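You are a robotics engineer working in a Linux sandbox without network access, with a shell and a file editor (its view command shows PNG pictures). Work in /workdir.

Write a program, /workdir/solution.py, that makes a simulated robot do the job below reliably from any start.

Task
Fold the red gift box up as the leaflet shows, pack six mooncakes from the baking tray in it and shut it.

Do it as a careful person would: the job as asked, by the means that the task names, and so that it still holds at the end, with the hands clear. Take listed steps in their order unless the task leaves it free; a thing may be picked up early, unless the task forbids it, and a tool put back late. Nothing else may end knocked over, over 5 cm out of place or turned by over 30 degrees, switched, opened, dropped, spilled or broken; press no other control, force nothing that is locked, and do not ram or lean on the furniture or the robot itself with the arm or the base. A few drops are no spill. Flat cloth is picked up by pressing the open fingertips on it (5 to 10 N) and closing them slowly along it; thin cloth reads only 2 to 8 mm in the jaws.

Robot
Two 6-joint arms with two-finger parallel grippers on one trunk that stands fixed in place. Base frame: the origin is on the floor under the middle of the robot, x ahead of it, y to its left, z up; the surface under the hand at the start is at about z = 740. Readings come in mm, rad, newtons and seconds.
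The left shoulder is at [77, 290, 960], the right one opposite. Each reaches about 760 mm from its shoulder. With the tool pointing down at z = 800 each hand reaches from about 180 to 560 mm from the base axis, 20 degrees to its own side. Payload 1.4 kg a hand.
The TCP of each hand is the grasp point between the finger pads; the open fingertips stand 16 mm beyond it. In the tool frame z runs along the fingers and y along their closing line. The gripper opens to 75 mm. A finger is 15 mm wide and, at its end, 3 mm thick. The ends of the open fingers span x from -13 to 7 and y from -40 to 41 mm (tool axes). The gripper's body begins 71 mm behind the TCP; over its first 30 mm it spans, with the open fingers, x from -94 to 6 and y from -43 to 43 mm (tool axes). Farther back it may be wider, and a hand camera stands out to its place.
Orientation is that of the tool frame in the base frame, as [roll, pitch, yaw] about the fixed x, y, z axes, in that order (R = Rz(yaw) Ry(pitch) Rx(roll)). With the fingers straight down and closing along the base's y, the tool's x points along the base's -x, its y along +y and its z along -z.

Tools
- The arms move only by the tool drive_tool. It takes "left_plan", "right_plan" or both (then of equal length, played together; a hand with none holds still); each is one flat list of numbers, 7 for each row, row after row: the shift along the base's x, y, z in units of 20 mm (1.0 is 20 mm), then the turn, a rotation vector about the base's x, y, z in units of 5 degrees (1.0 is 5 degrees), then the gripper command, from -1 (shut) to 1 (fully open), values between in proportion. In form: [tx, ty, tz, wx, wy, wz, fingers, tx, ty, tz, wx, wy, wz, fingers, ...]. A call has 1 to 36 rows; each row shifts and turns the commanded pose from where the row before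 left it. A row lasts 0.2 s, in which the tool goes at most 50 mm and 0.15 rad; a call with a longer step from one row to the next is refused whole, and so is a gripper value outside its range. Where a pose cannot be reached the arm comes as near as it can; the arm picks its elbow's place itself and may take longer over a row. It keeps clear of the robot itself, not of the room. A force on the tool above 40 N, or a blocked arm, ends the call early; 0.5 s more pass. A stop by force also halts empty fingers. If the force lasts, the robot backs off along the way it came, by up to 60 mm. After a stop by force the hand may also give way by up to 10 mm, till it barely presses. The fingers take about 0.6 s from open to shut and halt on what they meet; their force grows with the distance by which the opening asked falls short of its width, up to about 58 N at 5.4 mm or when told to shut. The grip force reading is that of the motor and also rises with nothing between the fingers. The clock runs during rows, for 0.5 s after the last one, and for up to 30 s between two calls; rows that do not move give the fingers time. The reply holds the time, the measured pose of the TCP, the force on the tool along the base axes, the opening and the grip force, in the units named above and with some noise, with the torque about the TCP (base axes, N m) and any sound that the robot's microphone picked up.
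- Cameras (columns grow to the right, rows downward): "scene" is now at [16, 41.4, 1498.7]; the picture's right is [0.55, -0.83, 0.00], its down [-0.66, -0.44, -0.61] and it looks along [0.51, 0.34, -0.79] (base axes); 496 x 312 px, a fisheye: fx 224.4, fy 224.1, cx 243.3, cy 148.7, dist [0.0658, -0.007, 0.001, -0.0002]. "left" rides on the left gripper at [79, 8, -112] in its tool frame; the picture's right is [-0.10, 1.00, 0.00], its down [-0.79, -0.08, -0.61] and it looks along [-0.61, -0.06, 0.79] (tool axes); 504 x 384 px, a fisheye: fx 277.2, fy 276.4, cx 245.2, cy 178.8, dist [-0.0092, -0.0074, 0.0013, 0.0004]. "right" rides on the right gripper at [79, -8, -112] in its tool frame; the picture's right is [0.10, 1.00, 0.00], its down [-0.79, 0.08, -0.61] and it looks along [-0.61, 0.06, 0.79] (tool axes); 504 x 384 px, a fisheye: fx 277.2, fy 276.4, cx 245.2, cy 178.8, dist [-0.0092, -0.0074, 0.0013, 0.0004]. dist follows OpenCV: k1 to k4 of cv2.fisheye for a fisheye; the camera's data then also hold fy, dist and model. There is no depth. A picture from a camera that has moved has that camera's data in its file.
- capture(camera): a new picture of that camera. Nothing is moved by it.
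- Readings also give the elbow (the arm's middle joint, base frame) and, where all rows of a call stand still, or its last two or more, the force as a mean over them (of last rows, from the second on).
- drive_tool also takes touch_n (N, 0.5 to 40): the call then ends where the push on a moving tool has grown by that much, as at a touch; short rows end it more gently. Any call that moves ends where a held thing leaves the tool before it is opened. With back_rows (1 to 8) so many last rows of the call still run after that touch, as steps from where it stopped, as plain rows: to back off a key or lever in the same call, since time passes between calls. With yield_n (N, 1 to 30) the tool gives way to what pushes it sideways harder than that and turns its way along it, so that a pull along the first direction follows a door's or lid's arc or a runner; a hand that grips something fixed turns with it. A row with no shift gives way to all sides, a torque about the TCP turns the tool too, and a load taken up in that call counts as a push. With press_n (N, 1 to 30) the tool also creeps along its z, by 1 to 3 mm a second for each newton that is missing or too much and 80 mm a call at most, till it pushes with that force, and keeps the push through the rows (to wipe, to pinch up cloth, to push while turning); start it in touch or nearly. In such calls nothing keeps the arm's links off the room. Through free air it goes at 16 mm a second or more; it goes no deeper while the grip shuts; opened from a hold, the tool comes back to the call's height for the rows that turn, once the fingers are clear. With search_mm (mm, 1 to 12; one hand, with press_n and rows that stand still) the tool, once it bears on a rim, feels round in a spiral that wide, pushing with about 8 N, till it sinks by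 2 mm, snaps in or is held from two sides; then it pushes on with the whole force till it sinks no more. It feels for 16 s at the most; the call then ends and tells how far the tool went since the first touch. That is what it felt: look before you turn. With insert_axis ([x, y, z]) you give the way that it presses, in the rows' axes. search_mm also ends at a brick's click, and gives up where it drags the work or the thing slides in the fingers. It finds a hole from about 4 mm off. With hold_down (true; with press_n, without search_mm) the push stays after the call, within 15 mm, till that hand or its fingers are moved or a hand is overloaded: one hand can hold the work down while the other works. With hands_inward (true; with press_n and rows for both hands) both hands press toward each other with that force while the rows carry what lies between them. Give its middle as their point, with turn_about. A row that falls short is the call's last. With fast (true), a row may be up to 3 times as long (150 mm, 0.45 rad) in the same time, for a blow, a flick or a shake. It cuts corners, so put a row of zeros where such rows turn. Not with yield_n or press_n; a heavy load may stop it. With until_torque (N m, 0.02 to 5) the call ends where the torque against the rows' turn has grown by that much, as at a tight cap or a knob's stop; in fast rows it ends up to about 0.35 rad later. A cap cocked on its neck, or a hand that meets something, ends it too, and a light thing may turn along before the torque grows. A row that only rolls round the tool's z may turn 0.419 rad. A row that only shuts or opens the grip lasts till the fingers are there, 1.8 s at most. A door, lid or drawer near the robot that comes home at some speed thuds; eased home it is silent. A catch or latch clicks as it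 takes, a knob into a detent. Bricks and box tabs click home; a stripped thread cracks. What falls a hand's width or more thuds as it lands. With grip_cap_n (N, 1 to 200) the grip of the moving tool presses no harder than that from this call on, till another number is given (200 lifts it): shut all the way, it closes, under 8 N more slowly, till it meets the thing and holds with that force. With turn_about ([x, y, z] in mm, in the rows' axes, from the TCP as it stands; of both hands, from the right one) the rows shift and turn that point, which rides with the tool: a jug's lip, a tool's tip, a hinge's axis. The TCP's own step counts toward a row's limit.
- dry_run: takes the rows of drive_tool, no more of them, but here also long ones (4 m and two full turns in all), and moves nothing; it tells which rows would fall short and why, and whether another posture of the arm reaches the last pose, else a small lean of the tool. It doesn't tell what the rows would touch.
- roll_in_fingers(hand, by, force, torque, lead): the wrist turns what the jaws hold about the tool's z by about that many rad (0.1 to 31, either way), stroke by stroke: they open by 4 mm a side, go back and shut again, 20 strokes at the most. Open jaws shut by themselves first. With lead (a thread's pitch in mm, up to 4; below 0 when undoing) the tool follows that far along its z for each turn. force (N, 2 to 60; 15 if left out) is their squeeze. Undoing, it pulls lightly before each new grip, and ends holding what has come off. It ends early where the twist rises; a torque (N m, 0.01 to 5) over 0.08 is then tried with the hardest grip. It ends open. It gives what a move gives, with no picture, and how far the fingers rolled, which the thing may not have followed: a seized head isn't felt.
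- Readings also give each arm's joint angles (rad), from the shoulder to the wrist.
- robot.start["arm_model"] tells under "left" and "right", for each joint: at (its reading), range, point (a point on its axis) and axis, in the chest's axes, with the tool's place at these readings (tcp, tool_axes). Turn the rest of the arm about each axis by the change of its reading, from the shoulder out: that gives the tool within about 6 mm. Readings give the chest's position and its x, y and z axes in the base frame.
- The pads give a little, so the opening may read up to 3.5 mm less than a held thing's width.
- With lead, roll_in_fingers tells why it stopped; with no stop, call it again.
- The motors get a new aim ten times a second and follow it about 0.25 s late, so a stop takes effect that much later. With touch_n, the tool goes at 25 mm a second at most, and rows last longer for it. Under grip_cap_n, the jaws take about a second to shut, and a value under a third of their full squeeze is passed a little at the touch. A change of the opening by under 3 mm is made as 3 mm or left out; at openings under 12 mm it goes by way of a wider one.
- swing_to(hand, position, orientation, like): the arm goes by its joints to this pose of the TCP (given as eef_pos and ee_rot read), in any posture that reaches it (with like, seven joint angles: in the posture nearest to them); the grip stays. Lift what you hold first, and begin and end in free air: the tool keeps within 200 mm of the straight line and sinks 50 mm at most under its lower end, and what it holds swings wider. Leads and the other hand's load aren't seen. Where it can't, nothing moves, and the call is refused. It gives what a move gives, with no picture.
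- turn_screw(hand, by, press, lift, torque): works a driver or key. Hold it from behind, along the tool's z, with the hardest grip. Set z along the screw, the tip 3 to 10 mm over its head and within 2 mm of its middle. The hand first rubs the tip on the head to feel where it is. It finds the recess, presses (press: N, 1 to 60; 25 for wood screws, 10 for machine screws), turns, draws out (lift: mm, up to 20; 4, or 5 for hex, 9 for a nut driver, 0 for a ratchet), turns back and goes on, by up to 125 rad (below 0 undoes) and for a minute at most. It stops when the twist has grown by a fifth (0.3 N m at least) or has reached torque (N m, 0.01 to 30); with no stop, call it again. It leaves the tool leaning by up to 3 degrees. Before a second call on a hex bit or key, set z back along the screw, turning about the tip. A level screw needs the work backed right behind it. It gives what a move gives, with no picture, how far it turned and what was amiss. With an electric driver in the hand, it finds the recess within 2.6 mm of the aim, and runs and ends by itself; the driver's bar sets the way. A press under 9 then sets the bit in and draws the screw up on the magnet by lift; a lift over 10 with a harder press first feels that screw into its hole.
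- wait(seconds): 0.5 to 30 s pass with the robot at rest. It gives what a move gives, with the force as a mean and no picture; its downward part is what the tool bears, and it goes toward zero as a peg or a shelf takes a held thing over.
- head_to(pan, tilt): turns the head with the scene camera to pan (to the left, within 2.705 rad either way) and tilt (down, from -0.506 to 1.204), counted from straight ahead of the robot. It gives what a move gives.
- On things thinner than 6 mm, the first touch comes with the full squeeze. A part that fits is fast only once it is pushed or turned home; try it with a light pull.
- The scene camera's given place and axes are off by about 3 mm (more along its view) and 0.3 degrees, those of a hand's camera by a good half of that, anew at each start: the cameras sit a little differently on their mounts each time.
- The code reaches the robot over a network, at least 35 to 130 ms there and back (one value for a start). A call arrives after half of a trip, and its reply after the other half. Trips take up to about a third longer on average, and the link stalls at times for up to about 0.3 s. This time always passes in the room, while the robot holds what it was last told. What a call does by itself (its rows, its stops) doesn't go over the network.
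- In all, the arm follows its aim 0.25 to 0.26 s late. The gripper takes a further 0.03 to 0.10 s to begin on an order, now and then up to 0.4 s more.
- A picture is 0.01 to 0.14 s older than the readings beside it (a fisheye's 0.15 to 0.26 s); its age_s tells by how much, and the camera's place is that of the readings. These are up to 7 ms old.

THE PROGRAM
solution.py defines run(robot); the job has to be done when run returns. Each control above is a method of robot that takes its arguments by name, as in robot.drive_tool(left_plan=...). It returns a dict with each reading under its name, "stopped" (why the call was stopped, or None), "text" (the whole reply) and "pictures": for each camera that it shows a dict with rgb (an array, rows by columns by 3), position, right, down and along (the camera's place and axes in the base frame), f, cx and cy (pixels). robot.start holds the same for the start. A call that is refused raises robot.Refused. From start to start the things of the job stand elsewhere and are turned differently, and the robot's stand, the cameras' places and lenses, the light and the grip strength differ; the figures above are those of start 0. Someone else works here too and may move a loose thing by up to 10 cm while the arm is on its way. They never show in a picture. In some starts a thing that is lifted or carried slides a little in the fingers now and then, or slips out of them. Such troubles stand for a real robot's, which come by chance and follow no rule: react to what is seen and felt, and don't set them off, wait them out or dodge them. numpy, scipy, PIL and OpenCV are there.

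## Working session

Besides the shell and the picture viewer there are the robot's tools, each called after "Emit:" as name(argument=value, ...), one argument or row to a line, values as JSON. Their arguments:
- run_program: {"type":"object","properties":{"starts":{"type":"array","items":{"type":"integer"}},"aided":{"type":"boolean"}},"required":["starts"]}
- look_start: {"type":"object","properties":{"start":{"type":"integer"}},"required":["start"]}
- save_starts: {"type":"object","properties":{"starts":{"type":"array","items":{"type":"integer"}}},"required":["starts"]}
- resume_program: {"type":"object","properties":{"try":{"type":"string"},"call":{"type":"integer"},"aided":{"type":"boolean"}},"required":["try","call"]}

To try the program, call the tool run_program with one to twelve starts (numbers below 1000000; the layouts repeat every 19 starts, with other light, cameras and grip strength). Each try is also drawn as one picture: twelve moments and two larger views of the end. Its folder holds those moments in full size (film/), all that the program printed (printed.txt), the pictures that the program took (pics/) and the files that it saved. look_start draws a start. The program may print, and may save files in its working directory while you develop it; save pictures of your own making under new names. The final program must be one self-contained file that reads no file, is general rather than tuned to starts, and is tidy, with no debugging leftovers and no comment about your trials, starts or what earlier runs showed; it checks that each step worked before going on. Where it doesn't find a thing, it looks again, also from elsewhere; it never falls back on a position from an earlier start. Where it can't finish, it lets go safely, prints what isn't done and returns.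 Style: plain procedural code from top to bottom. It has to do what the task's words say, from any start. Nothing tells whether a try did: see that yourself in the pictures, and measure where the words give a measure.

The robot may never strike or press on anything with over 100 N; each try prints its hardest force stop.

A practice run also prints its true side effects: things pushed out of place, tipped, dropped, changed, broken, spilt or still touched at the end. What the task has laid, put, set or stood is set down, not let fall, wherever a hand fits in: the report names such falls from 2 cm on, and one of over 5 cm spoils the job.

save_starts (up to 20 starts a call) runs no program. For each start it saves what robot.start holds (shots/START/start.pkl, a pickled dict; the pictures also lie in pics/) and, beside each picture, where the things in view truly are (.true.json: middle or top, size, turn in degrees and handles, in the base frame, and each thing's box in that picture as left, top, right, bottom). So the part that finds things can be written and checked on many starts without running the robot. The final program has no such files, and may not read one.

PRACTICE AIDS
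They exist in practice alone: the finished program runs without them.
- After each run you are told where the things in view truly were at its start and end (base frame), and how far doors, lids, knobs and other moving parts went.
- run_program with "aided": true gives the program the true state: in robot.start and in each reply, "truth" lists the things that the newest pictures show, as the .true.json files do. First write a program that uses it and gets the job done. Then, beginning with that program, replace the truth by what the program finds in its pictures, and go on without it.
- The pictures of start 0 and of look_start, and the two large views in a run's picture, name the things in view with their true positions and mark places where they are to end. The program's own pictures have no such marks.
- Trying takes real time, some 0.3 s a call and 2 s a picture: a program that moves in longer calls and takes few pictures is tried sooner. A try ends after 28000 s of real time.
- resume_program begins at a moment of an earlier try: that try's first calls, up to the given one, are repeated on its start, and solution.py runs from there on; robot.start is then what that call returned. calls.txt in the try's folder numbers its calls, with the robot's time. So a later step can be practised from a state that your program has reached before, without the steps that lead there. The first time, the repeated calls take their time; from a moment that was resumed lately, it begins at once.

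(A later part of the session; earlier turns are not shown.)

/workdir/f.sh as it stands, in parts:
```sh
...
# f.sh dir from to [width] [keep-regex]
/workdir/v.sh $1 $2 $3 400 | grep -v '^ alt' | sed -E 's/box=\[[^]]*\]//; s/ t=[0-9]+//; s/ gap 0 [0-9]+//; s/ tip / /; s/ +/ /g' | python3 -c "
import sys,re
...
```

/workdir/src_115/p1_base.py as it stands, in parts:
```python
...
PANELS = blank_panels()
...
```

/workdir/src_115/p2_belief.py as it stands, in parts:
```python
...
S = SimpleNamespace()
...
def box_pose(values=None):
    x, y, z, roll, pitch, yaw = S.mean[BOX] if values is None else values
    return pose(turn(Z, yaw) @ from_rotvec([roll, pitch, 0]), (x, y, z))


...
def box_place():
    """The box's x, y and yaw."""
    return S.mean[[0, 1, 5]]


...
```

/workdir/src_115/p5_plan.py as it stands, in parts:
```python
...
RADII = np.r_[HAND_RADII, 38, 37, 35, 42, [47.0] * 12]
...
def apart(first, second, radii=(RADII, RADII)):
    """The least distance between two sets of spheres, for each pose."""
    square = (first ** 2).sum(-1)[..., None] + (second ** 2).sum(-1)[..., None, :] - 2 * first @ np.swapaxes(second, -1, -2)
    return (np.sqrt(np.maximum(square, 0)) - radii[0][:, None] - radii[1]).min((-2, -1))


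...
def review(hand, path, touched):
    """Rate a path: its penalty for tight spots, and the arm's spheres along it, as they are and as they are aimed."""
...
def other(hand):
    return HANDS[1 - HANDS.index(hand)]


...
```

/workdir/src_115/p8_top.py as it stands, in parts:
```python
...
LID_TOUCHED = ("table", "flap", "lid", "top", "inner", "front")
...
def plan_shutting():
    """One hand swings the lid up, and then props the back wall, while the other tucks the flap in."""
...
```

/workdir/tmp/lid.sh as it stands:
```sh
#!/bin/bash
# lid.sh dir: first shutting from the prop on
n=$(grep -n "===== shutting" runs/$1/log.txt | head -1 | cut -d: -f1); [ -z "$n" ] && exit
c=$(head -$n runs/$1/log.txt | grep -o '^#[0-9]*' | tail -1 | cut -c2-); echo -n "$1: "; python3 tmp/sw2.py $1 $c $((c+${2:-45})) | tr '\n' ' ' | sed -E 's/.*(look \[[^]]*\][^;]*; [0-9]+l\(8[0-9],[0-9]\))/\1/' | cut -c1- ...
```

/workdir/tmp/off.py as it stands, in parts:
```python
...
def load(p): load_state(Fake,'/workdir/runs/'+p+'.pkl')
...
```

View /workdir/runs/115_start105/film.png

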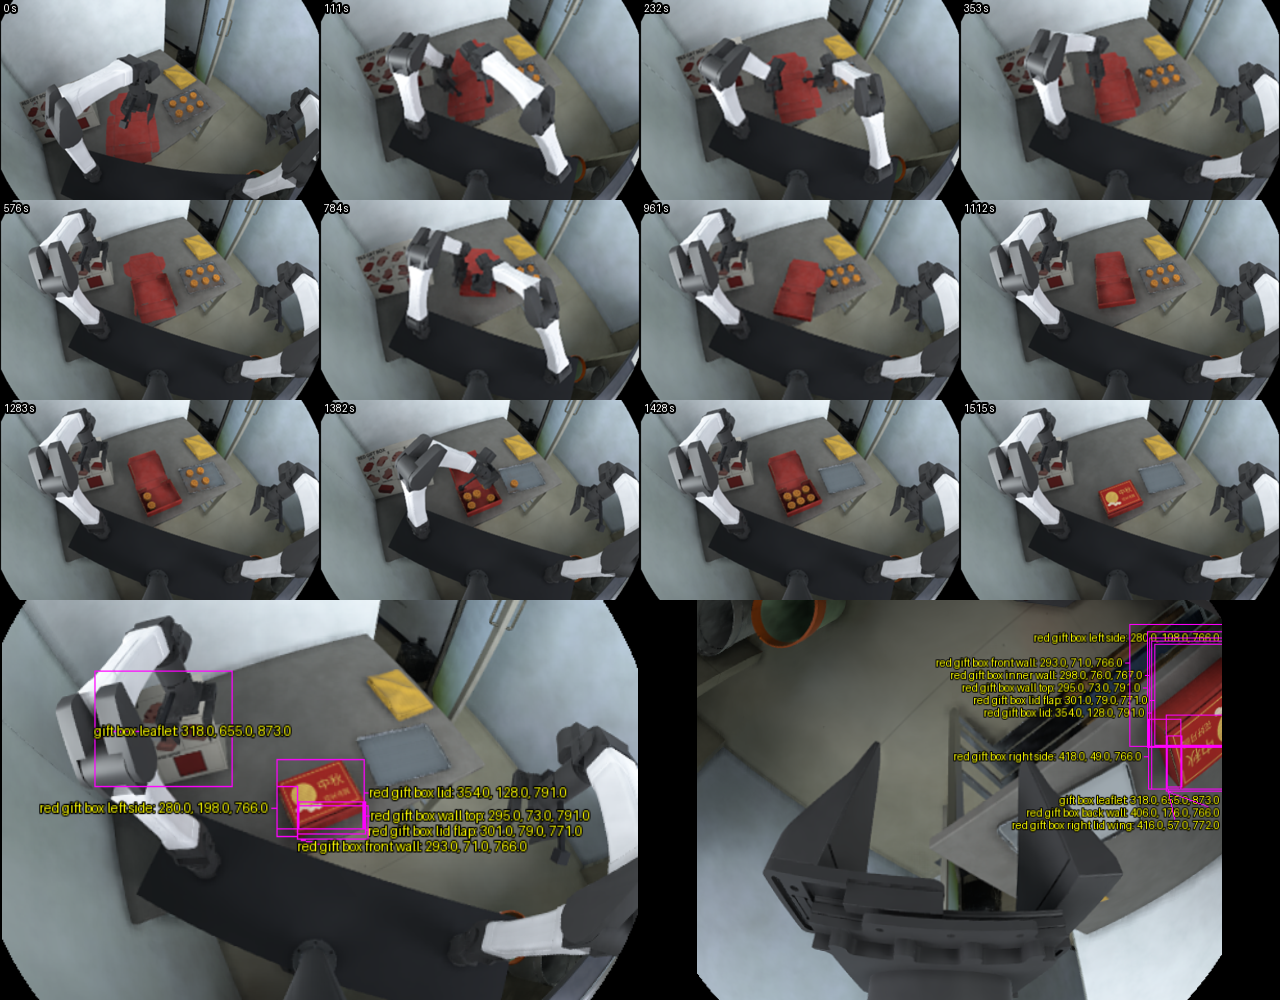

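```bash
cd /workdir; for d in 97 99 101 103; do echo == $d; awk '/===== packing/{p=1} p' runs/115_start$d/log.txt | grep -B7 "TROUBLE" | grep -v look | sed -E 's/box=\[[^]]*\]//; s/ t=[0-9]+//; s/ +/ /g' | cut -c1-230 | tail -n 14; done
```

```text
== 97
#625 l tip [ -93.9 -192.6 46.4] e [-1.1 -6.6 1.4] [] F [ 0.5 1.3 -1. ] gap 66.1 0.0 | 
#626 l tip [ -94. -187.9 45.8] e [-1.2 -1.9 0.8] [] F [ 0.6 -4.4 0.3] gap 66.1 0.1 | 
#627 l tip [ -92.2 -184.3 43.4] e [ 0.6 1.7 -1.6] [] F [-0. -4. -1.] gap 66.1 0.2 | 
#628 l tip [ -93.3 -187.2 14.6] e [-0.6 -1.3 1.6] [] F [-0.4 2. 0.5] gap 66.1 0.1 | 
#629 l tip [ -93.5 -187.1 14.1] e [-0.8 -1.2 1.1] [] F [0.3 0.1 1.5] gap 53.9 0.1 | 
#630 l tip [ -93.1 -187.2 14.1] e [-0.3 -1.3 1.1] [] F [1.1 0. 1.7] gap 47.2 1.1 | 
#631 l tip [ -65.7 -158.5 72. ] e [-101.3 -99.7 -4.5] [] F [-0.7 4.9 -0.9] gap 27.6 0.0 stopped in row 6 (left hand): the held thing left the tool; the commanded pose is now the measured one | ['stopped in row 6 (left hand): the h
TROUBLE a stroke was cut short
== 99
#491 r tip [ -91.6 -318.6 46.9] e [-0.6 0.6 2.3] [] F [ 0.4 -0.3 1. ] gap 66.0 0.0 | rs=90 rfe=90 
#492 r tip [ -91.6 -319.3 14.9] e [-0.6 -0.1 2.3] [] F [ 1.7 -1. 0.2] gap 66.0 0.0 | rs=90 rfe=90 
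#493 r tip [ -92.8 -318.7 12.3] e [-1.8 0.5 -0.2] [] F [-2.9 2.5 1.3] gap 54.1 0.0 | rs=90 rfe=90 
#494 r tip [ -92.9 -319.1 10.8] e [-2. 0.1 -1.8] [] F [-1.6 -0. 0.6] gap 0.0 9.9 | rs=90 rfe=90 
#495 r tip [ -92.9 -319.1 10.6] e [-2. 0.1 -1.9] [] F [-0.7 -0.3 1.4] gap 62.2 0.1 | rs=90 rfe=90 
TROUBLE a stroke was cut short
--
#545 r tip [-211. -210.5 44.6] e [-1.2 1. -0.1] [] F [-1.4 0.2 1.8] gap 64.9 0.0 | rs=90 
#546 r tip [-210.9 -211. 44.7] e [-1.1 0.5 0. ] [] F [-1.9 0.7 1.9] gap 64.9 0.1 | rs=90 
#547 r tip [-211.5 -210.5 12.1] e [-1.7 1. -0.6] [] F [ 1. -0.7 1.2] gap 64.9 0.2 | rs=90 
#548 r tip [-211.7 -210.4 11.9] e [-1.9 1.1 -0.8] [] F [-0.1 -0.1 1. ] gap 54.1 0.1 | rs=90 
#549 r tip [-211.7 -210.4 11.9] e [-1.9 1.1 -0.8] [] F [ 0.7 -0.8 1.6] gap 47.3 1.8 | rs=90 
#550 r tip [-164.2 -171.1 62.7] e [-138.7 -114.7 -13.4] [] F [-3.1 -0.2 0.5] gap 35.0 0.0 stopped in row 7 (right hand): the held thing left the tool; the commanded pose is now the measured one | rs=90 ['stopped in row 7 (right ha
TROUBLE a stroke was cut short
== 101
#536 r tip [ -27.3 -258.1 42.4] e [-1.9 0.8 -2.7] [] F [-0.3 0.3 0.7] gap 65.9 0.0 | rfe=90 
#537 r tip [ -27.5 -258.6 42.7] e [-2.1 0.3 -2.4] [] F [-2. 0.1 0.9] gap 65.9 0.0 | rfe=90 
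#538 r tip [ -25.3 -259.1 44.8] e [ 0.1 -0.3 -0.4] [] F [-3.2 0.1 0.8] gap 65.9 0.1 | rfe=90 
#539 r tip [ -27.4 -258. 11.2] e [-2.1 0.7 -1.9] [] F [-1.9 0.8 2.6] gap 65.9 0.1 | rfe=90 
#540 r tip [ -28.2 -257.5 9.2] e [-2.8 1.3 -3.9] [] F [-1.9 0.6 1.7] gap 54.1 0.0 | rfe=90 
#541 r tip [ -28.1 -257.5 9. ] e [-2.7 1.3 -4.1] [] F [-2.4 1. 0.1] gap 0.0 11.1 | rfe=90 
#542 r tip [ -28. -257.6 8.9] e [-2.6 1.2 -4.2] [] F [-1.6 0. 1.3] gap 61.8 0.0 | rfe=90 
TROUBLE a stroke was cut short
== 103
#640 r tip [ -54.4 -245.5 44.4] e [ 1.8 0.3 -0.3] [] F [-0. -1.5 1.6] gap 66.1 0.0 | rfe=90 
#641 r tip [ -55.9 -245.4 43.7] e [ 0.2 0.4 -1. ] [] F [-1. 0. -0.] gap 66.1 0.0 | rfe=90 
#642 r tip [ -54.4 -245.5 13.5] e [1.7 0.3 0.8] [] F [-2. 0.3 1.8] gap 66.1 0.1 | rfe=90 
#643 r tip [ -54.3 -245.5 12.6] e [ 1.7 0.3 -0.1] [] F [ 0.7 -0.6 2.4] gap 54.0 0.0 | rfe=90 
#644 r tip [ -54.9 -245.3 9.3] e [ 1.1 0.5 -3.4] [] F [ 0.5 -0.2 1.2] gap 0.0 11.0 | rfe=90 
#645 r tip [ -55. -245.1 9.1] e [ 1.1 0.7 -3.6] [] F [-1. 0.5 1. ] gap 61.9 0.0 | rfe=90 
TROUBLE a stroke was cut short
```

```bash
cd /workdir; ./s.sh 115_start98 600 | cut -c1-200; ./s.sh 115_start106 330 520 | cut -c1-200;  ./s.sh 115_start102 380 560 | cut -c1-200; ./s.sh 115_start103 380 560 | cut -c1-200
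```

```text
#605 pm4 |  
#622 pm5 |  ~top=90/80
#646 pm6 |  
#666 sl !swcs@698 | back=50 lid=37 flap=66 
#699 ff | back=44 ~top=90/80
#708 sl !swcs@739 | back=50 
#740 ff | back=45 ~top=90/80
#749 sl !swcs@781 | back=50 lid=66 flap=70 
#782 ff | back=44 ~top=90/80
#791 sl !swcs@823 | back=50 
#824 ff | back=45 ~top=90/80
#833 sl | back=87 lid=92 flap=88 ~top=90/80 ~inner=89/99
#870 pld |  ~top=90/80 ~inner=89/99
FINISHED
#357 rfwoe !phm@362 |  ~top=-3/45 ~inner=49/2
#364 rfwoe !swcs@425 un | ls=90 rs=72 top=30 inner=16 ~top=-4/30 ~inner=46/16
#440 rfwoe click, click | rs=90 rfe=90 front=89 top=86 inner=93 
#486 sbw | back=14 
#498 slw | lw=54 
#510 flw mv | lw=102 
FINISHED
#396 flw !swcs@423 un | lid=4 
#438 flw | lw=102 rw=9 
#460 srw | rw=45 
#472 frw !swcs@481 un | lw=97 
#489 frw | rw=55 
#522 frw | rw=101 
#556 rbw |  
FINISHED
#384 slw mv | lw=53 
#404 flw !swcs@425 un | lw=88 
#434 flw | lw=94 
#455 srw | rw=54 
#467 frw | rw=43 
#492 frw | rw=101 
#528 rbw | back=33 
#547 ff mv | flap=60 
FINISHED
```

```bash
cd /workdir; cat > tmp/t2.py <<'EOF'
import pickle,glob,sys,numpy as np,re
for d,c in ((99,494),(101,541),(103,644),(97,631),(99,550)):
    print(d,c)
    for f in sorted(glob.glob(f'/workdir/runs/115_start{d}/w*')):
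        n=int(re.search(r'/w(\d+)',f)[1])
        if c-12<=n<=c+8:
            v=pickle.load(open(f,'rb'))[0]
            print('  ',n,v['name'],sorted(tuple(int(x) for x in k) for k in v['cakes']))
EOF
python3 tmp/t2.py; grep -n "^#48[6-9]\|^#49[0-5]" runs/115_start99/log.txt | cut -c1-130
```

```text
99 494
   485 left [(348, -87, 756), (349, -167, 756), (428, -86, 756), (429, -165, 756), (508, -84, 756), (509, -164, 756)]
   487 scene [(348, -87, 756), (349, -167, 756), (428, -86, 756), (429, -165, 756), (508, -84, 756), (509, -164, 756)]
   489 right [(348, -87, 756), (349, -167, 756), (428, -86, 756), (429, -165, 756), (508, -84, 756), (509, -164, 756)]
   498 scene [(348, -87, 756), (349, -167, 756), (428, -86, 756), (429, -165, 756), (478, -173, 756), (508, -84, 756)]
   500 right [(348, -87, 756), (349, -167, 756), (428, -86, 756), (429, -165, 756), (478, -173, 756), (508, -84, 756)]
101 541
   530 right [(295, 152, 755), (341, 193, 755), (348, -83, 756), (373, 70, 755), (428, -82, 756), (508, -81, 756)]
   532 scene [(295, 152, 755), (341, 193, 755), (348, -83, 756), (373, 70, 755), (428, -82, 756), (508, -81, 756)]
   534 right [(295, 152, 755), (341, 193, 755), (348, -83, 756), (373, 70, 755), (428, -82, 756), (508, -81, 756)]
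   545 scene [(295, 152, 755), (341, 193, 755), (348, -83, 756), (373, 70, 755), (428, -82, 756), (484, -165, 756)]
   547 right [(295, 152, 755), (341, 193, 755), (348, -83, 756), (373, 70, 755), (428, -82, 756), (484, -165, 756)]
103 644
   633 left [(265, 121, 755), (296, 169, 755), (347, 55, 755), (430, -25, 756), (482, -21, 756), (483, -85, 756)]
   634 scene [(265, 121, 755), (296, 169, 755), (347, 55, 755), (430, -25, 756), (482, -21, 756), (483, -85, 756)]
   636 scene [(265, 121, 755), (296, 169, 755), (347, 55, 755), (430, -25, 756), (482, -21, 756), (483, -85, 756)]
   638 right [(265, 121, 755), (296, 169, 755), (347, 55, 755), (430, -25, 756), (482, -21, 756), (483, -85, 756)]
   648 scene [(265, 121, 755), (296, 169, 755), (347, 55, 755), (430, -25, 756), (482, -21, 756), (546, -134, 756)]
   650 right [(265, 121, 755), (296, 169, 755), (347, 55, 755), (430, -25, 756), (482, -21, 756), (546, -134, 756)]
97 631
   619 scene [(295, 149, 755), (330, -66, 756), (337, 185, 755), (370, 67, 755), (379, 145, 755), (410, -74, 756)]
   621 left [(295, 149, 755), (330, -66, 756), (337, 185, 755), (370, 67, 755), (379, 145, 755), (410, -74, 756)]
   634 scene [(295, 149, 755), (330, -66, 756), (337, 185, 755), (370, 67, 755), (379, 145, 755), (406, -66, 756)]
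   636 left [(295, 149, 755), (330, -66, 756), (337, 185, 755), (370, 67, 755), (379, 145, 755), (406, -66, 756)]
99 550
   539 right [(302, 152, 755), (345, 199, 755), (348, -87, 756), (349, -167, 756), (428, -86, 756), (508, -84, 756)]
   541 scene [(302, 152, 755), (345, 199, 755), (348, -87, 756), (349, -167, 756), (428, -86, 756), (508, -84, 756)]
   543 right [(302, 152, 755), (345, 199, 755), (348, -87, 756), (349, -167, 756), (428, -86, 756), (508, -84, 756)]
   553 scene [(302, 152, 755), (345, 199, 755), (348, -87, 756), (349, -165, 756), (428, -86, 756), (508, -84, 756)]
   555 right [(302, 152, 755), (345, 199, 755), (348, -87, 756), (349, -165, 756), (428, -86, 756), (508, -84, 756)]
564:#486 t=1120 l tip [131.5 246.  240.7] e [-2.8  0.3 -3.8] [] F [ 2.1 -0.2  1.1] gap 74.8 0.1  | box=[360 130 741  43   0] flap=
566:#487 look scene n=388 ok=0.99 chi=6 mis=4632 box [350.5 132.4  43.5] err [-9.5  2.4  0.5] OFF top=90/80 |  flap=61 back=30
573:#488 t=1154 r tip [ -87.3 -324.7   90. ] e [ 4.6 -3.9  2.4] [] F [ 2.  -1.6  0.5] gap 72.1 0.0  | box=[360 130 741  43   0] rs
574:#489 look right n=60 ok=0.98 chi=1 mis=0 box [350.2 131.9  43.3] err [-9.8  1.9  0.3]  |  rs=90 rfe=90
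575:#491 t=1155 r tip [ -91.6 -318.6   46.9] e [-0.6  0.6  2.3] [] F [ 0.4 -0.3  1. ] gap 66.0 0.0  | box=[360 130 741  43   0] rs
576:#492 t=1157 r tip [ -91.6 -319.3   14.9] e [-0.6 -0.1  2.3] [] F [ 1.7 -1.   0.2] gap 66.0 0.0  | box=[360 130 741  43   0] rs
577:#493 t=1158 r tip [ -92.8 -318.7   12.3] e [-1.8  0.5 -0.2] [] F [-2.9  2.5  1.3] gap 54.1 0.0  | box=[360 130 741  43   0] rs
578:#494 t=1163 r tip [ -92.9 -319.1   10.8] e [-2.   0.1 -1.8] [] F [-1.6 -0.   0.6] gap 0.0 9.9  | box=[360 130 741  43   0] rs=
579:#495 t=1165 r tip [ -92.9 -319.1   10.6] e [-2.   0.1 -1.9] [] F [-0.7 -0.3  1.4] gap 62.2 0.1  | box=[360 130 741  43   0] rs
```

```bash
cd /workdir; cat tmp/sw2.py; python3 tmp/sw2.py 115_start98 666 740 | cut -c1-170
```

```text
import sys,re
# sw2.py DIR from to: compact lid log
d,a,b=sys.argv[1],int(sys.argv[2]),int(sys.argv[3]); out=[]; n=0; box=None
for l in open(f'runs/{d}/log.txt'):
    m=re.match(r'#(\d+)',l)
    if m: n=int(m[1])
    if not (a<=n<=b or n==0 and a==0): continue
    m=re.match(r'#(\d+) t=\d+ (\w) tip \[(.*?)\] e \[(.*?)\] (\[.*?\])',l)
    g=lambda k:(re.search(r'\b'+k+r'=(-?\d+)',l.split('|')[-1]) or [0,'-'])[1]
    bx=re.search(r'box=\[(.*?)\]',l)
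    mv=''
    if bx:
        x=[int(v) for v in bx[1].split()]
        if box and (abs(x[0]-box[0])+abs(x[1]-box[1])+abs(x[3]-box[3])>2): mv=f' BOX({x[0]-box[0]},{x[1]-box[1]},{x[3]-box[3]})'
        box=x if mv or not box else box
    if m and m[5]!='[]':
        tip=[round(float(x)) for x in m[3].split()]; e=[round(float(x)) for x in m[4].split()]
        out.append(f"{m[1]}{m[2]}({tip[0]},{tip[2]})e({e[0]},{e[1]},{e[2]}) {g('back')}/{g('lid')}/{g('flap')}{mv}")
    elif ' look ' in l: out.append('look'+(re.search(r'err \[.*?\]',l) or ['   '])[0][3:]+' '.join(re.findall(r'(?:back|lid|flap)=\d+/\d+',l))+mv)
    elif l.startswith(('TROUBLE','=====','FINISHED','FAILED','NOTE','Trace','  File')) or 'Error' in l: out.append('\n'+l.strip())
    elif mv: out.append(mv)
print('; '.join(out))
look [-4.2 -4.1 -0.7]; 
===== shutting the lid; look [-4.3 -4.  -0.8]; 670l(249,121)e(-1,1,-5) 32/0/59; 671l(217,156)e(0,0,-5) 44/1/60; 672l(175,186)e(-2,-1,-4) 56/3/60; 673l(131,204)e(0,2,-2) 6
TROUBLE a stroke was cut short; look [-5.3 -2.9 -0.5]flap=59/66; 
===== folding the flap; look [-4.8 -2.7 -0.3]; 703r(110,198)e(3,-2,3) -/-/66; 704r(113,198)e(6,-2,3) 47/35/50; 705r(104,176)e(3,-2,-3) 46/-/104; 707r(56,209)e(3,2,-6) 44/
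===== shutting the lid; look [-4.4 -2.6 -0.4]; 714l(136,144)e(-3,2,-4) 44/37/67; 715l(110,158)e(-1,-1,1) 54/37/67; 716l(81,149)e(-3,2,-4) 62/41/67; 717l(67,115)e(-3,1,-1)
TROUBLE a stroke was cut short; look [-4.3 -2.5 -1.5]; 
===== folding the flap
```

```bash
cd /workdir; python3 tmp/sw2.py 115_start98 666 870 | sed 's/; / /g'
```

```text
look [-4.2 -4.1 -0.7] 
===== shutting the lid look [-4.3 -4.  -0.8] 670l(249,121)e(-1,1,-5) 32/0/59 671l(217,156)e(0,0,-5) 44/1/60 672l(175,186)e(-2,-1,-4) 56/3/60 673l(131,204)e(0,2,-2) 66/5/60 674l(84,206)e(0,3,-4) 77/7/67 675l(38,204)e(0,2,-2) 88/8/66 676l(2,191)e(1,1,0) 90/20/68 677l(-30,169)e(0,0,-1) -/34/70 look [-3.7 -2.8 -1.1] 681r(-13,139)e(0,-4,-1) 90/34/70 682r(-37,118)e(-2,-3,-8) -/42/60 BOX(-3,-2,-1) 685r(-55,111)e(-1,-3,-1) -/51/60 BOX(-3,-3,0) 686r(-63,104)e(-1,-2,-2) -/58/60 687r(-70,98)e(-2,-1,-2) -/65/60 look [-3.5 -3.  -0.6] 691l(80,1)e(-1,1,1) 90/65/60 692r(-26,85)e(2,-6,-1) 90/65/115  BOX(3,-20,7)  BOX(-3,0,1) 
TROUBLE a stroke was cut short look [-5.3 -2.9 -0.5]flap=59/66 
===== folding the flap look [-4.8 -2.7 -0.3] 703r(110,198)e(3,-2,3) -/-/66 704r(113,198)e(6,-2,3) 47/35/50 705r(104,176)e(3,-2,-3) 46/-/104 707r(56,209)e(3,2,-6) 44/-/67 look [-4.8 -3.1 -0.3] look [-4.7 -2.9 -0.4] 
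===== shutting the lid look [-4.4 -2.6 -0.4] 714l(136,144)e(-3,2,-4) 44/37/67 715l(110,158)e(-1,-1,1) 54/37/67 716l(81,149)e(-3,2,-4) 62/41/67 717l(67,115)e(-3,1,-1) 71/44/67 718l(62,92)e(-2,1,2) 79/46/67 719l(46,81)e(-3,1,-3) 87/55/67 look [-4.6 -2.3 -0.5]flap=72/67 723r(-36,117)e(3,-1,-2) 88/54/67 724r(-58,95)e(-2,0,-5) -/60/66 727r(-68,88)e(-2,-1,-5) -/67/66 728r(-68,95)e(-1,0,-1) -/66/66 729r(-67,101)e(1,-1,1) -/65/66 look [-4.8 -2.9 -0.2] 733l(81,4)e(0,0,4) 90/65/66 734r(-26,89)e(1,-2,2) 88/66/114 BOX(-3,0,0)  BOX(-3,-1,2) 
TROUBLE a stroke was cut short look [-4.3 -2.5 -1.5] 
===== folding the flap look [-4.1 -2.4 -1.4] 744r(102,197)e(0,-1,2) -/-/67 745r(106,200)e(4,0,5) 47/37/51 746r(99,175)e(2,0,-4) 46/-/105 748r(48,210)e(1,3,-4) 45/-/67 look [-4.8 -2.7 -0.3] look [-4.8 -2.9 -0.3] 
===== shutting the lid look [-4.6 -2.9 -0.2] 755l(133,147)e(-3,0,-2) 45/38/67 756l(105,154)e(-2,-1,-2) 55/39/67 757l(78,141)e(-2,0,-4) 63/43/67 758l(65,108)e(-4,0,1) 69/50/67 759l(57,90)e(-4,0,3) 76/57/67 760l(42,79)e(-6,1,-1) 86/61/67 look [-4.1 -1.8 -0.2]flap=74/67 764r(-44,112)e(2,0,2) 87/60/67 765r(-66,86)e(-4,1,-4) -/65/67 768r(-71,86)e(-4,0,-3) -/68/67 769r(-69,91)e(-3,0,-2) -/68/67 770r(-68,101)e(-1,1,1) -/66/67 look [-4.4 -3.  -0.1] 774l(82,2)e(1,0,2) 90/66/67 775r(-23,86)e(4,-7,-1) 90/65/117  BOX(-7,-5,-1)  BOX(-2,0,1) 
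TROUBLE a stroke was cut short look [-4.6 -2.6 -0.9] 
===== folding the flap look [-4.4 -2.6 -0.8] 786r(107,195)e(1,0,0) -/-/70 787r(110,199)e(5,0,4) 46/-/50 788r(102,175)e(3,0,-4) 45/-/105 790r(51,207)e(2,4,-5) 44/-/70 look [-4.7 -1.6 -0.9] look [-4.6 -1.6 -0.9] 
===== shutting the lid look [-4.4 -1.9 -0.7] 797l(134,145)e(-2,0,-5) 45/38/70 798l(107,156)e(0,-1,-1) 54/38/70 799l(78,148)e(-2,2,-4) 62/42/70 800l(65,115)e(-3,0,0) 69/49/70 801l(58,94)e(-4,0,4) 72/57/70 802l(44,82)e(-6,1,0) 84/61/70 look [-3.3 -0.9 -0.5]flap=78/70 806r(-41,115)e(1,-2,0) 84/61/70 807r(-64,91)e(-4,0,-5) -/64/70 810r(-69,84)e(-2,0,-5) -/68/70 811r(-69,93)e(-1,0,-3) -/67/70 812r(-68,100)e(1,0,-1) -/66/70 look [-4.  -2.5 -0.5] 816l(83,2)e(2,-1,2) 90/66/70 817r(-24,87)e(3,-6,-1) 90/66/116  BOX(0,-2,1)  BOX(-2,-1,0) 
TROUBLE a stroke was cut short look [-5.1 -1.6 -1.5] 
===== folding the flap look [-5.3 -1.4 -1.6] 828r(103,198)e(0,0,2) -/-/70 829r(107,199)e(4,0,3) 46/-/51 BOX(-1,1,1) 830r(99,175)e(2,1,-5) 46/-/104 832r(47,208)e(1,3,-4) 45/-/70 look [-5.1 -1.6 -1.3] look [-4.7 -1.7 -1.4] 
===== shutting the lid look [-4.4 -2.  -1.2] 839l(130,147)e(-2,-2,-4) 46/38/70 840l(103,155)e(-1,0,-3) 56/38/70 841l(77,146)e(-3,-2,0) 62/44/70 842l(67,106)e(-3,0,-1) 70/49/70 843l(61,89)e(-2,1,0) 77/52/70 844l(43,81)e(-4,2,-3) 88/57/70 look [-4.5 -2.8 -1.1]flap=80/70 848r(-44,116)e(0,-1,1) 88/57/70 849r(-66,90)e(-7,0,-6) -/64/70 852r(-72,86)e(-5,1,-2) -/68/70 853r(-70,94)e(-4,1,0) -/67/70 854r(-67,99)e(-1,0,0) -/67/70 look [-3.3 -2.9 -1.3] 858l(92,2)e(4,-1,-1) 90/66/70 859r(-27,87)e(0,-4,1) 90/64/119 860r(-32,68)e(1,-6,4) 90/74/119 864r(-76,45)e(0,-4,-7) 90/92/88 BOX(-3,-2,0) 866r(-80,97)e(-1,2,-2) 90/93/88 look [-0.2 -6.2 -0.8]lid=96/92 flap=92/88 
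===== pressing the lid down
```

```bash
cd /workdir; grep -E "^#(69[1-6]|73[3-6]|77[4-7]|81[6-9]|859|860) " runs/115_start98/log.txt | sed -E 's/box=\[[^]]*\]//; s/ t=[0-9]+//; s/ +/ /g' | cut -c1-330; for i in 95 96 97 99 100 101 102 103 104 105 106; do tmp/lid.sh 115_start$i | tail -c 330; done
```

```text
#691 l tip [79.9 21.4 1.4] e [-1.2 1.4 1.4] [90, 67, 68] F [ 2.6 -1.7 26. ] gap 0.0 37.3 | flap=60 back=90 lbe=90 lid=65 
#692 r tip [-26. -0.3 85.4] e [ 1.6 -5.9 -1.2] [90, 67, 113] F [-14.9 -0.1 6.1] gap 57.3 6.0 | back=90 flap=115 lid=65 lbe=90 ['right hand out of reach, approached as far as the arm can: row 9 (row 9: the arm would meet the other arm; short by 6.0 ']
#693 r tip [-19.3 -0.1 85.7] e 0 F [-11.9 0.6 4.5] gap 69.8 3.8 | back=90 flap=116 lid=66 lbe=90 
#694 r tip [-18.7 -0.6 87.8] e [ 7.6 17.7 -64.6] [] F [-8.7 2.8 3.2] gap 69.8 3.9 | back=90 flap=116 lid=65 lbe=90 ['right hand out of reach, approached as far as the arm can: row 2 (row 2: the arm would meet the other arm; short by 14.0']
#695 r tip [-274.3 -343.7 245.4] e [ 53.3 -18.8 1.9] [] F [ 2.3 -1.4 1.1] gap 72.9 0.0 | back=81 lbe=89 lid=40 
#696 l tip [90.7 21.2 63.7] e [-2.5 -0.1 -6. ] [] F [-0.7 0.2 -2.4] gap 0.0 36.8 | lid=38 back=64 lbe=88 flap=66 
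#733 l tip [81.3 19.9 4.1] e [ 0.3 -0.1 4.1] [90, 67, 76] F [-1.2 6.3 26.3] gap 0.0 37.8 | flap=66 back=90 lbe=90 lid=65 
#734 r tip [-26.2 3.8 88.9] e [ 1.4 -1.8 2.2] [90, 67, 113] F [ 2.6 -0.8 2.9] gap 56.2 2.9 stopped in row 8 (left hand): the force on the tool passed its limit at 40 N (the readings are from after the stop); the commanded pose is now the measured one | back=88 flap=114 lid=66 lbe=90 ['stopped in row 8 (left hand): the force on t
#735 r tip [-26.3 3.8 88.8] e 0 F [-3.1 0.4 1. ] gap 68.2 0.5 | back=84 flap=95 lid=69 lbe=89 
#736 r tip [-22.8 -14.3 146.3] e [ 5.6 0.6 -9.3] [] F [-1.3 0.4 -1.2] gap 68.2 0.1 | back=83 lbe=89 lid=44 
#774 l tip [82.4 20.5 2.3] e [1.4 0.5 2.3] [90, 67, 77] F [ 1.2 0.2 26.4] gap 0.0 40.5 | flap=67 back=90 lbe=90 lid=66 
#775 r tip [-23.3 -1.4 86. ] e [ 4.3 -7. -0.7] [90, 67, 113] F [-14. -0.7 5.7] gap 57.3 5.1 | back=90 flap=117 lid=65 lbe=90 ['right hand out of reach, approached as far as the arm can: row 9 (row 9: the arm would meet the other arm; short by 12.0']
#776 r tip [-16.4 -2.1 84.2] e 0 F [-5.1 -0.9 3.8] gap 69.8 3.0 | back=90 flap=118 lid=65 lbe=90 
#777 r tip [ 17.6 -14.9 148.1] e [42.4 3.5 -5.2] [] F [-5.1 1.5 -0. ] gap 69.4 0.5 | back=89 flap=115 lbe=90 lid=32 
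#816 l tip [82.8 19. 2. ] e [ 1.8 -1. 2. ] [90, 67, 80] F [ 0.1 1.6 27.5] gap 0.0 40.6 | flap=70 back=90 lbe=90 lid=66 
#817 r tip [-24.2 -1. 86.7] e [ 3.4 -6.2 -1. ] [90, 67, 113] F [-16.6 -0.5 6.3] gap 56.6 6.0 | back=90 flap=116 lid=66 lbe=90 ['right hand out of reach, approached as far as the arm can: row 9 (row 9: the arm would meet the other arm; short by 4.0 ']
#818 r tip [-17.3 -2. 84.4] e 0 F [-13. -0.7 5. ] gap 69.4 4.6 | back=90 flap=116 lid=66 lbe=90 
#819 r tip [-16.5 -1.9 87.6] e [ 8.3 25.5 -62.3] [] F [-5.4 -0.8 3.7] gap 69.4 4.1 | back=90 flap=117 lid=65 lbe=90 ['right hand out of reach, approached as far as the arm can: row 2 (row 2: the arm would meet the other arm; short by 15.0']
#859 r tip [-27.4 1.2 87.4] e [ 0.1 -4.5 0.8] [90, 67, 113] F [-16.8 -1. 5.2] gap 56.9 6.2 | flap=119 back=90 lid=64 
#860 r tip [-32.1 0.1 68.1] e [ 1.1 -5.5 4.3] [90, 80, 113] F [-7.1 -1.3 5.7] gap 56.9 6.1 | flap=119 back=90 lid=74 
ok [-1.2 -1.8 -0.3]; 641l(82,4)e(1,2,4) 90/67/60; 642r(-29,87)e(-1,-4,0) 90/66/114; 643r(-34,67)e(0,-5,3) 90/76/114; 645r(-75,47)e(0,-3,-5) 90/93/88; 647r(-79,96)e(0,1,-3) 90/93/87; look [ 1.9 -4.3 -0.5]flap=92/87;  ===== pressing the lid down; look [ 2.  -4.4 -0.3]flap=92/87; 655l(-56,46)e(-1,4,-6) 90/93/-; 657l(-57,111)e(-2,

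ok [-3.1  2.8  0.4]; 667l(84,3)e(2,2,3) 90/66/61; 668r(-26,87)e(1,-1,1) 90/67/114; 669r(-32,67)e(2,-1,3) 90/77/114; 671r(-72,45)e(3,-6,-7) 88/94/85 BOX(-5,-5,0); 673r(-80,97)e(-2,0,-2) 88/95/85; look [-0.1  2.1  0.2]flap=92/85;  ===== pressing the lid down; look [-0.1  1.9  0.4]flap=92/85; 681l(-55,47)e(0,5,-5) 88/95/-; 683l(-

ok [-3.8  1.4  0.2]; 697l(86,3)e(4,-2,0) 90/66/61; 698r(-26,88)e(1,-1,2) 86/70/116; 699r(-31,70)e(2,-1,7) 86/79/116; 703r(-76,48)e(-1,-4,-4) 90/93/88 BOX(-4,-3,1); 705r(-80,96)e(-2,2,-2) 89/94/86; look [-1.2  0.2 -0.7]flap=92/86;  ===== pressing the lid down; look [-1.3  0.  -0.3]flap=92/86; 713l(-53,47)e(2,5,-5) 89/94/-; 715l

ok [-8.6  0.4  0. ]; 651l(84,3)e(3,-2,0) 90/66/61; 652r(-29,87)e(-1,-4,0) 90/65/116; 653r(-34,67)e(-1,-3,3) 90/75/116; 655r(-79,46)e(-3,-4,-6) 90/92/88 BOX(-5,-5,0); 657r(-80,96)e(-1,1,-3) 90/93/87; look [-5.8  0.  -0. ]flap=92/87;  ===== pressing the lid down; look [-5.8 -0.2  0.2]flap=92/87; 665l(-55,47)e(0,5,-5) 90/93/-; 66

ok [ 4.3 -2.3 -0.7]; 655l(83,5)e(2,5,5) 90/67/60; 656r(-27,86)e(0,-2,0) 88/69/113; 657r(-32,66)e(1,-2,3) 88/80/113; 659r(-76,47)e(0,-2,-5) 90/93/88 BOX(-3,-3,0); 661r(-81,94)e(-3,1,-5) 90/93/87; look [ 5.9 -3.8 -0.9]flap=92/87;  ===== pressing the lid down; look [ 5.8 -3.8 -0.7]flap=92/87; 669l(-57,47)e(-2,5,-5) 90/93/-; 671l(

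ok [-2.6  0.   0.9]; 628l(83,4)e(1,2,1) 90/65/60 BOX(-2,-2,0); 629r(-27,88)e(1,2,0) 90/65/116; 630r(-32,70)e(1,2,4) 90/75/116; 634r(-75,46)e(0,-4,-7) 90/92/88; 636r(-80,86)e(-1,2,-6) 90/93/87; look [-1.  -0.4  0.4];  ===== pressing the lid down; look [-1.  -0.6  0.7]flap=92/87; 644l(-53,47)e(2,5,-5) -/93/87; 646l(-54,113)e(1,2

ok [-7.1  4.4 -0.3]; 736l(83,3)e(1,-4,0) 90/66/61; 737r(-28,88)e(-1,-2,1) 90/66/115; 738r(-33,68)e(1,-2,4) 90/76/115; 742r(-72,47)e(4,-3,-4) 88/95/85 BOX(-3,-4,0); 744r(-80,94)e(-1,1,-4) 88/95/85; look [-4.1  2.2 -0.2]flap=92/85;  ===== pressing the lid down; look [-4.3  1.9  0. ]flap=92/85; 752l(-58,47)e(-3,1,-5) -/95/-; 754l

ok [-4.2 -3.  -0.2]; 730l(84,5)e(2,2,2) 90/66/60; 731r(-30,87)e(-3,-4,0) 90/66/112; 732r(-36,68)e(-2,-4,4) 90/77/112; 734r(-74,47)e(2,-3,-5) 90/92/88 BOX(-5,-6,0); 736r(-78,96)e(1,2,-2) 90/93/87; look [-1.7 -3.  -0.9];  ===== pressing the lid down; look [-1.8 -3.4 -0.4]flap=92/87; 744l(-54,47)e(1,6,-5) 90/93/87; 746l(-55,117)e

ok [-4.3  3.5  0.8]; 717l(85,2)e(4,-1,2) 90/66/60; 718r(-29,85)e(-2,-1,-2) 88/69/113; 719r(-33,68)e(0,-1,4) 88/79/113; 721r(-77,47)e(-1,-2,-4) 90/93/88 BOX(-5,-5,0); 723r(-82,94)e(-4,2,-5) 89/93/87; look [-1.3  2.4  0.5]flap=92/87;  ===== pressing the lid down; look [-1.4  2.3  0.7]flap=92/87; 731l(-52,47)e(3,4,-5) 89/93/-; 73

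ok [-3.3 -0.3  0.4]; 693l(85,5)e(3,1,2) 90/67/61; 694r(-28,88)e(-1,-1,1) 90/65/117; 695r(-32,69)e(1,-1,5) 90/75/117; 699r(-76,46)e(-1,-3,-6) 90/92/88 BOX(-7,-7,0); 701r(-81,96)e(-3,3,-2) 90/93/88; look [-0.9 -1.8 -0. ];  ===== pressing the lid down; look [-0.8 -1.9  0.2]flap=92/88; 709l(-54,46)e(1,6,-6) -/93/88; 711l(-55,115)e

ok [-13.2   2.7   0.4]; 771l(82,1)e(0,0,-2) 90/66/60 BOX(-1,-2,0); 772r(-31,86)e(-3,-2,0) 90/67/114; 773r(-35,67)e(-2,-3,4) 90/77/114; 775r(-76,47)e(0,-2,-5) 90/93/87 BOX(-5,-4,0); 777r(-82,95)e(-3,2,-4) 89/93/87; look [-10.9   1.    0.2]flap=92/87;  ===== pressing the lid down; look [-11.    0.8   0.4]flap=92/87; 785l(-58,46)
```

```bash
cd /workdir; cat > tmp/t3.py <<'EOF'
exec(open('/workdir/tmp/off.py').read())
def log(*a): pass
for i in sys.argv[1:]:
    d=f'115_start{i}'
    call=[l for l in open(f'/workdir/runs/{d}/log.txt') if l.startswith('DONE packing mooncake 6')][0].split()[5]
    load(f'{d}/state_{call}'); S.setbacks=0
    p=plan_shutting(); hand,swing,tuck,prop=p.make.args
    w=review(hand,tuck()[5:],LID_TOUCHED); h=review(other(hand),prop(),("table",*PANELS))
    rooms=[apart(a,b[-1:]).min() for a,b in zip(w.spheres,h.spheres)]
    a,b=w.spheres[1][4],h.spheres[1][-1]
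    D=cdist(a,b)-RADII[:,None]-RADII; k=np.unravel_index(D.argmin(),D.shape)
    B=box_pose()[:3,:3].T
    f=lambda r: f"z{np.round((B@r)[:,2],1)}x{np.round((B@r)[:,0],1)}"
    print(i,box_place(),round(p.cost),hand[0],np.round(rooms),[int(x) for x in k],round(D.min()),f(tuck()[9].tool[:3,:3]),f(prop()[-1].tool[:3,:3]),flush=True)
EOF
export OMP_NUM_THREADS=1; python3 tmp/t3.py 95 96 97 98 99 100 > tmp/a.txt 2>&1 & python3 tmp/t3.py 101 102 103 104 105 106 > tmp/b.txt 2>&1; wait; cat tmp/a.txt tmp/b.txt; grep -h -o "other arm; short by [0-9.]*" runs/11[45]_start*/log.txt | sort | uniq -c | wc -l;  grep -c "other arm" runs/11[45]_start*/log.txt | grep -v ":0"
```

```text
95 [350.  132.5  42.1] 13 r [24. 16.] [0, 70] 16 z[-0.   0.3 -0.9]x[0.  0.9 0.3] z[-0.2  0.  -1. ]x[-0.  1.  0.]
96 [329.8 148.3  44.8] 16 r [23. 11.] [0, 70] 11 z[ 0.   0.3 -0.9]x[0.  0.9 0.3] z[-0.2 -0.  -1. ]x[0. 1. 0.]
97 [348.6 125.3  43.5] 19 r [45. 14.] [71, 79] 14 z[-0.   0.3 -0.9]x[0.  0.9 0.3] z[-0.2 -0.5 -0.8]x[-0.1  0.9 -0.5]
98 [391.8 136.9  35.3] 18 r [23. 12.] [46, 77] 12 z[-0.   0.3 -0.9]x[0.  0.9 0.3] z[-0.2  0.  -1. ]x[-0.  1. -0.]
99 [349.2 133.   43.8] 19 r [45. 13.] [2, 70] 13 z[-0.   0.3 -0.9]x[-0.   0.9  0.3] z[-0.2 -0.5 -0.8]x[-0.1  0.9 -0.5]
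100 [369.3 128.9  43.3] 13 r [26. 18.] [0, 70] 18 z[ 0.   0.3 -0.9]x[0.  0.9 0.3] z[-0.2 -0.  -1. ]x[0. 1. 0.]
101 [350.7 129.9  43.3] 18 r [47. 19.] [62, 78] 21 z[-0.   0.6 -0.8]x[ 0.  -0.8 -0.6] z[-0.2 -0.5 -0.8]x[-0.1  0.9 -0.5]
102 [352.8 136.2  43.1] 22 r [45.  9.] [71, 79] 9 z[ 0.   0.3 -0.9]x[0.  0.9 0.3] z[-0.2 -0.5 -0.8]x[-0.1  0.9 -0.5]
103 [315.1 106.1  53.3] 19 r [45. 13.] [2, 70] 13 z[ 0.   0.3 -0.9]x[-0.   0.9  0.3] z[-0.2 -0.5 -0.8]x[-0.1  0.9 -0.5]
104 [353.9 128.9  42.9] 17 r [25.  8.] [0, 70] 8 z[ 0.   0.3 -0.9]x[0.  0.9 0.3] z[-0.2 -0.  -1. ]x[ 0.  1. -0.]
105 [353.  132.5  43.4] 19 r [45. 12.] [2, 70] 12 z[-0.   0.3 -0.9]x[-0.   0.9  0.3] z[-0.2 -0.5 -0.8]x[-0.1  0.9 -0.5]
106 [352.1 131.   43. ] 20 r [45. 11.] [71, 79] 11 z[-0.   0.3 -0.9]x[-0.   0.9  0.3] z[-0.2 -0.5 -0.8]x[-0.1  0.9 -0.5]
8
runs/114_start85/log.txt:2
runs/114_start90/log.txt:1
runs/115_start104/log.txt:1
runs/115_start98/log.txt:5
```

```bash
cd /workdir; grep -h "out of reach" runs/11[45]_start*/log.txt | sed -E 's/.*\[.(right|left) hand out/\1 out/' | cut -c1-200 | head -12; ls runs/115_start98 | grep -v '^[vw][0-9]\|state_' ; grep -n "^69[2-5]\b\| 69[2-5] " runs/115_start98/calls.txt | cut -c1-400; grep -n -B1 -A12 "^def act" src/p2_belief.py
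```

```text
right out of reach, approached as far as the arm can: row 6 (row 6: the arm would meet the other arm; short by 13.0']
right out of reach, approached as far as the arm can: row 11 (row 11: the arm would meet the other arm; short by 3.']
right out of reach, approached as far as the arm can: row 14 (row 14: joint 4 at its end (1 is at the shoulder); sh']
right out of reach, approached as far as the arm can: row 14 (row 14: joint 4 at its end (1 is at the shoulder); sh']
right out of reach, approached as far as the arm can: row 14 (row 14: joint 4 at its end (1 is at the shoulder); sh']
right out of reach, approached as far as the arm can: row 13 (row 13: joint 4 at its end (1 is at the shoulder); sh']
right out of reach, approached as far as the arm can: row 14 (row 14: joint 4 at its end (1 is at the shoulder); sh']
right out of reach, approached as far as the arm can: row 13 (row 13: joint 4 at its end (1 is at the shoulder); sh']
right out of reach, approached as far as the arm can: row 14 (row 14: joint 4 at its end (1 is at the shoulder); sh']
right out of reach, approached as far as the arm can: row 9 (row 9: the arm would meet the other arm; short by 6.0 ']
right out of reach, approached as far as the arm can: row 2 (row 2: the arm would meet the other arm; short by 14.0']
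right out of reach, approached as far as the arm can: row 9 (row 9: the arm would meet the other arm; short by 12.0']
calls.txt
film
film.png
log.txt
pics
printed.txt
solution.py
692:692 1656.4 s drive_tool
693:693 1657.8 s drive_tool
694:694 1658.8 s drive_tool
695:695 1662.2 s drive_tool
104-
105:def act(control, **options):
106-    """Make the robot move or wait, and note its readings.  The remainder of an arm's error fades as the arm moves."""
107-    before = {h: read_joints(h) for h in HANDS}
108-    S.now = ask(control, **options)
109-    for h in HANDS:
110-        moved = read_joints(h) - before[h]
111-        S.sense[h] = np.clip(S.sense[h] + moved / 0.3, -1, 1)
112-        keep = np.exp(-np.linalg.norm(moved) / 40)
113-        rest = np.arange(110)[ARMS[h]][REST]
114-        S.mean[rest] *= keep
115-        S.cov[rest, :] *= keep
116-        S.cov[:, rest] *= keep
117-        S.cov[rest, rest] += (1 - keep ** 2) * ARM_SPREAD[REST] ** 2
```

```bash
cd /workdir; cat > solution.py <<'EOF'
import numpy as np
def run(robot):
    def show(r, n):
        t = [l for l in r["text"].split("\n") if "reach" in l or "stop" in l]
        print(n, np.round(r["left_eef_pos"]), r["stopped"], t)
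    show(robot.start, "start")
    show(robot.drive_tool(left_plan=[0,-1,0,0,0,0,1]*16 + [0,0,1,0,0,0,1]*2), "in")
    show(robot.drive_tool(left_plan=[0,0,0,0,0,0,1]*3), "zero")
    show(robot.drive_tool(left_plan=[0,1,0,0,0,0,1]*5), "back100")
    show(robot.drive_tool(left_plan=[0,1,0,0,0,0,1]*5), "back100")
    show(robot.drive_tool(left_plan=[2,0,0,0,0,0,1]*12 + [0,0,1,0,0,0,1]*2), "far")
    show(robot.drive_tool(left_plan=[-1,0,0,0,0,0,1]*5), "back100")
EOF
```

```text
(no output)
```

Emit:
run_program(
  starts=[0],
  aided=true,
)

```text
start 0: the program ran to its end; ended at 10 s after 6 calls; force stops 0; side effects: none; picture: runs/116_start0/film.png
truly, at the start (base frame, mm): red gift box middle [405.0, 160.0, 741.0], turned -85.0 degrees; mooncake middle [405.0, -167.0, 756.0], turned 140.0 degrees; red gift box inside top [407.0, 160.0, 743.0], turned -85.0 degrees; mooncake middle [325.0, -166.0, 756.0], turned 106.0 degrees; mooncake middle [327.0, -86.0, 756.0], turned 89.0 degrees; mooncake middle [407.0, -87.0, 756.0], turned 123.0 degrees; mooncake middle [485.0, -169.0, 756.0], turned 174.0 degrees; mooncake middle [487.0, -89.0, 756.0], turned 157.0 degrees; red gift box front wall middle [304.0, 150.0, 741.0], turned to -0.0 degrees (shut 90.0, open 0.0); red gift box wall top middle [277.0, 148.0, 741.0], turned to -0.0 degrees (shut 90.0, open 0.0); red gift box inner wall middle [249.0, 145.0, 741.0], turned to -0.0 degrees (shut 90.0, open 0.0); baking tray middle [406.0, -127.0, 746.0], turned -91.0 degrees; red gift box right front ear middle [315.0, 25.0, 741.0], turned to -0.0 degrees (shut 90.0, open 0.0); red gift box right side middle [417.0, 34.0, 741.0], turned to 0.0 degrees (shut 90.0, open 0.0); red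 gift box left front ear middle [291.0, 276.0, 741.0], turned to -0.0 degrees (shut 90.0, open 0.0); red gift box left side middle [393.0, 286.0, 741.0], turned to 0.0 degrees (shut 90.0, open 0.0)
truly, at the end (base frame, mm): red gift box middle [405.0, 160.0, 741.0], turned -85.0 degrees; mooncake middle [405.0, -167.0, 756.0], turned 140.0 degrees; red gift box inside top [407.0, 160.0, 743.0], turned -85.0 degrees; mooncake middle [325.0, -166.0, 756.0], turned 106.0 degrees; mooncake middle [327.0, -86.0, 756.0], turned 89.0 degrees; mooncake middle [407.0, -87.0, 756.0], turned 123.0 degrees; mooncake middle [485.0, -169.0, 756.0], turned 174.0 degrees; mooncake middle [487.0, -89.0, 756.0], turned 157.0 degrees; red gift box front wall middle [304.0, 150.0, 741.0], turned to -0.0 degrees (shut 90.0, open 0.0); red gift box wall top middle [277.0, 148.0, 741.0], turned to -0.0 degrees (shut 90.0, open 0.0); red gift box inner wall middle [249.0, 145.0, 741.0], turned to -0.0 degrees (shut 90.0, open 0.0); baking tray middle [406.0, -127.0, 746.0], turned -91.0 degrees; red gift box right front ear middle [315.0, 25.0, 741.0], turned to -0.0 degrees (shut 90.0, open 0.0); red gift box right side middle [417.0, 34.0, 741.0], turned to 0.0 degrees (shut 90.0, open 0.0); red gift box left front ear middle [291.0, 276.0, 741.0], turned to -0.0 degrees (shut 90.0, open 0.0); red gift box left side middle [393.0, 286.0, 741.0], turned to 0.0 degrees (shut 90.0, open 0.0)
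truly, parts that move: red gift box front wall turns from 90 (shut) to 0 (open) degrees: -0 at the start, -0 to -0 on the way, -0 at the end; red gift box wall top turns from 90 (shut) to 0 (open) degrees: -0 at the start, -0 to -0 on the way, -0 at the end; red gift box inner wall turns from 90 (shut) to 0 (open) degrees: -0 at the start, -0 to -0 on the way, -0 at the end; red gift box right front ear turns from 90 (shut) to 0 (open) degrees: -0 at the start, -0 to -0 on the way, -0 at the end; red gift box right side turns from 90 (shut) to 0 (open) degrees: 0 at the start, 0 to 0 on the way, 0 at the end; red gift box left front ear turns from 90 (shut) to 0 (open) degrees: -0 at the start, -0 to -0 on the way, -0 at the end; red gift box left side turns from 90 (shut) to 0 (open) degrees: 0 at the start, 0 to 0 on the way, 0 at the end; red gift box right back ear turns from 90 (shut) to 0 (open) degrees: 0 at the start, 0 to 0 on the way, 0 at the end
start [309. 133. 952.] None []
in [307. -56. 955.] None ['left hand out of reach, approached as far as the arm can: row 10 (row 10: joint 4 at its end (1 is at the shoulder); short by 11.0 mm and 0.0 rad)']
zero [307. -56. 956.] None []
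back100 [305.  41. 948.] None []
back100 [306. 142. 950.] None []
far [456. 144. 957.] None ['left hand out of reach, approached as far as the arm can: row 4 (row 4: joint 4 at its end (1 is at the shoulder); short by 12.0 mm and 0.0 rad)']
back100 [356. 147. 946.] None []
```

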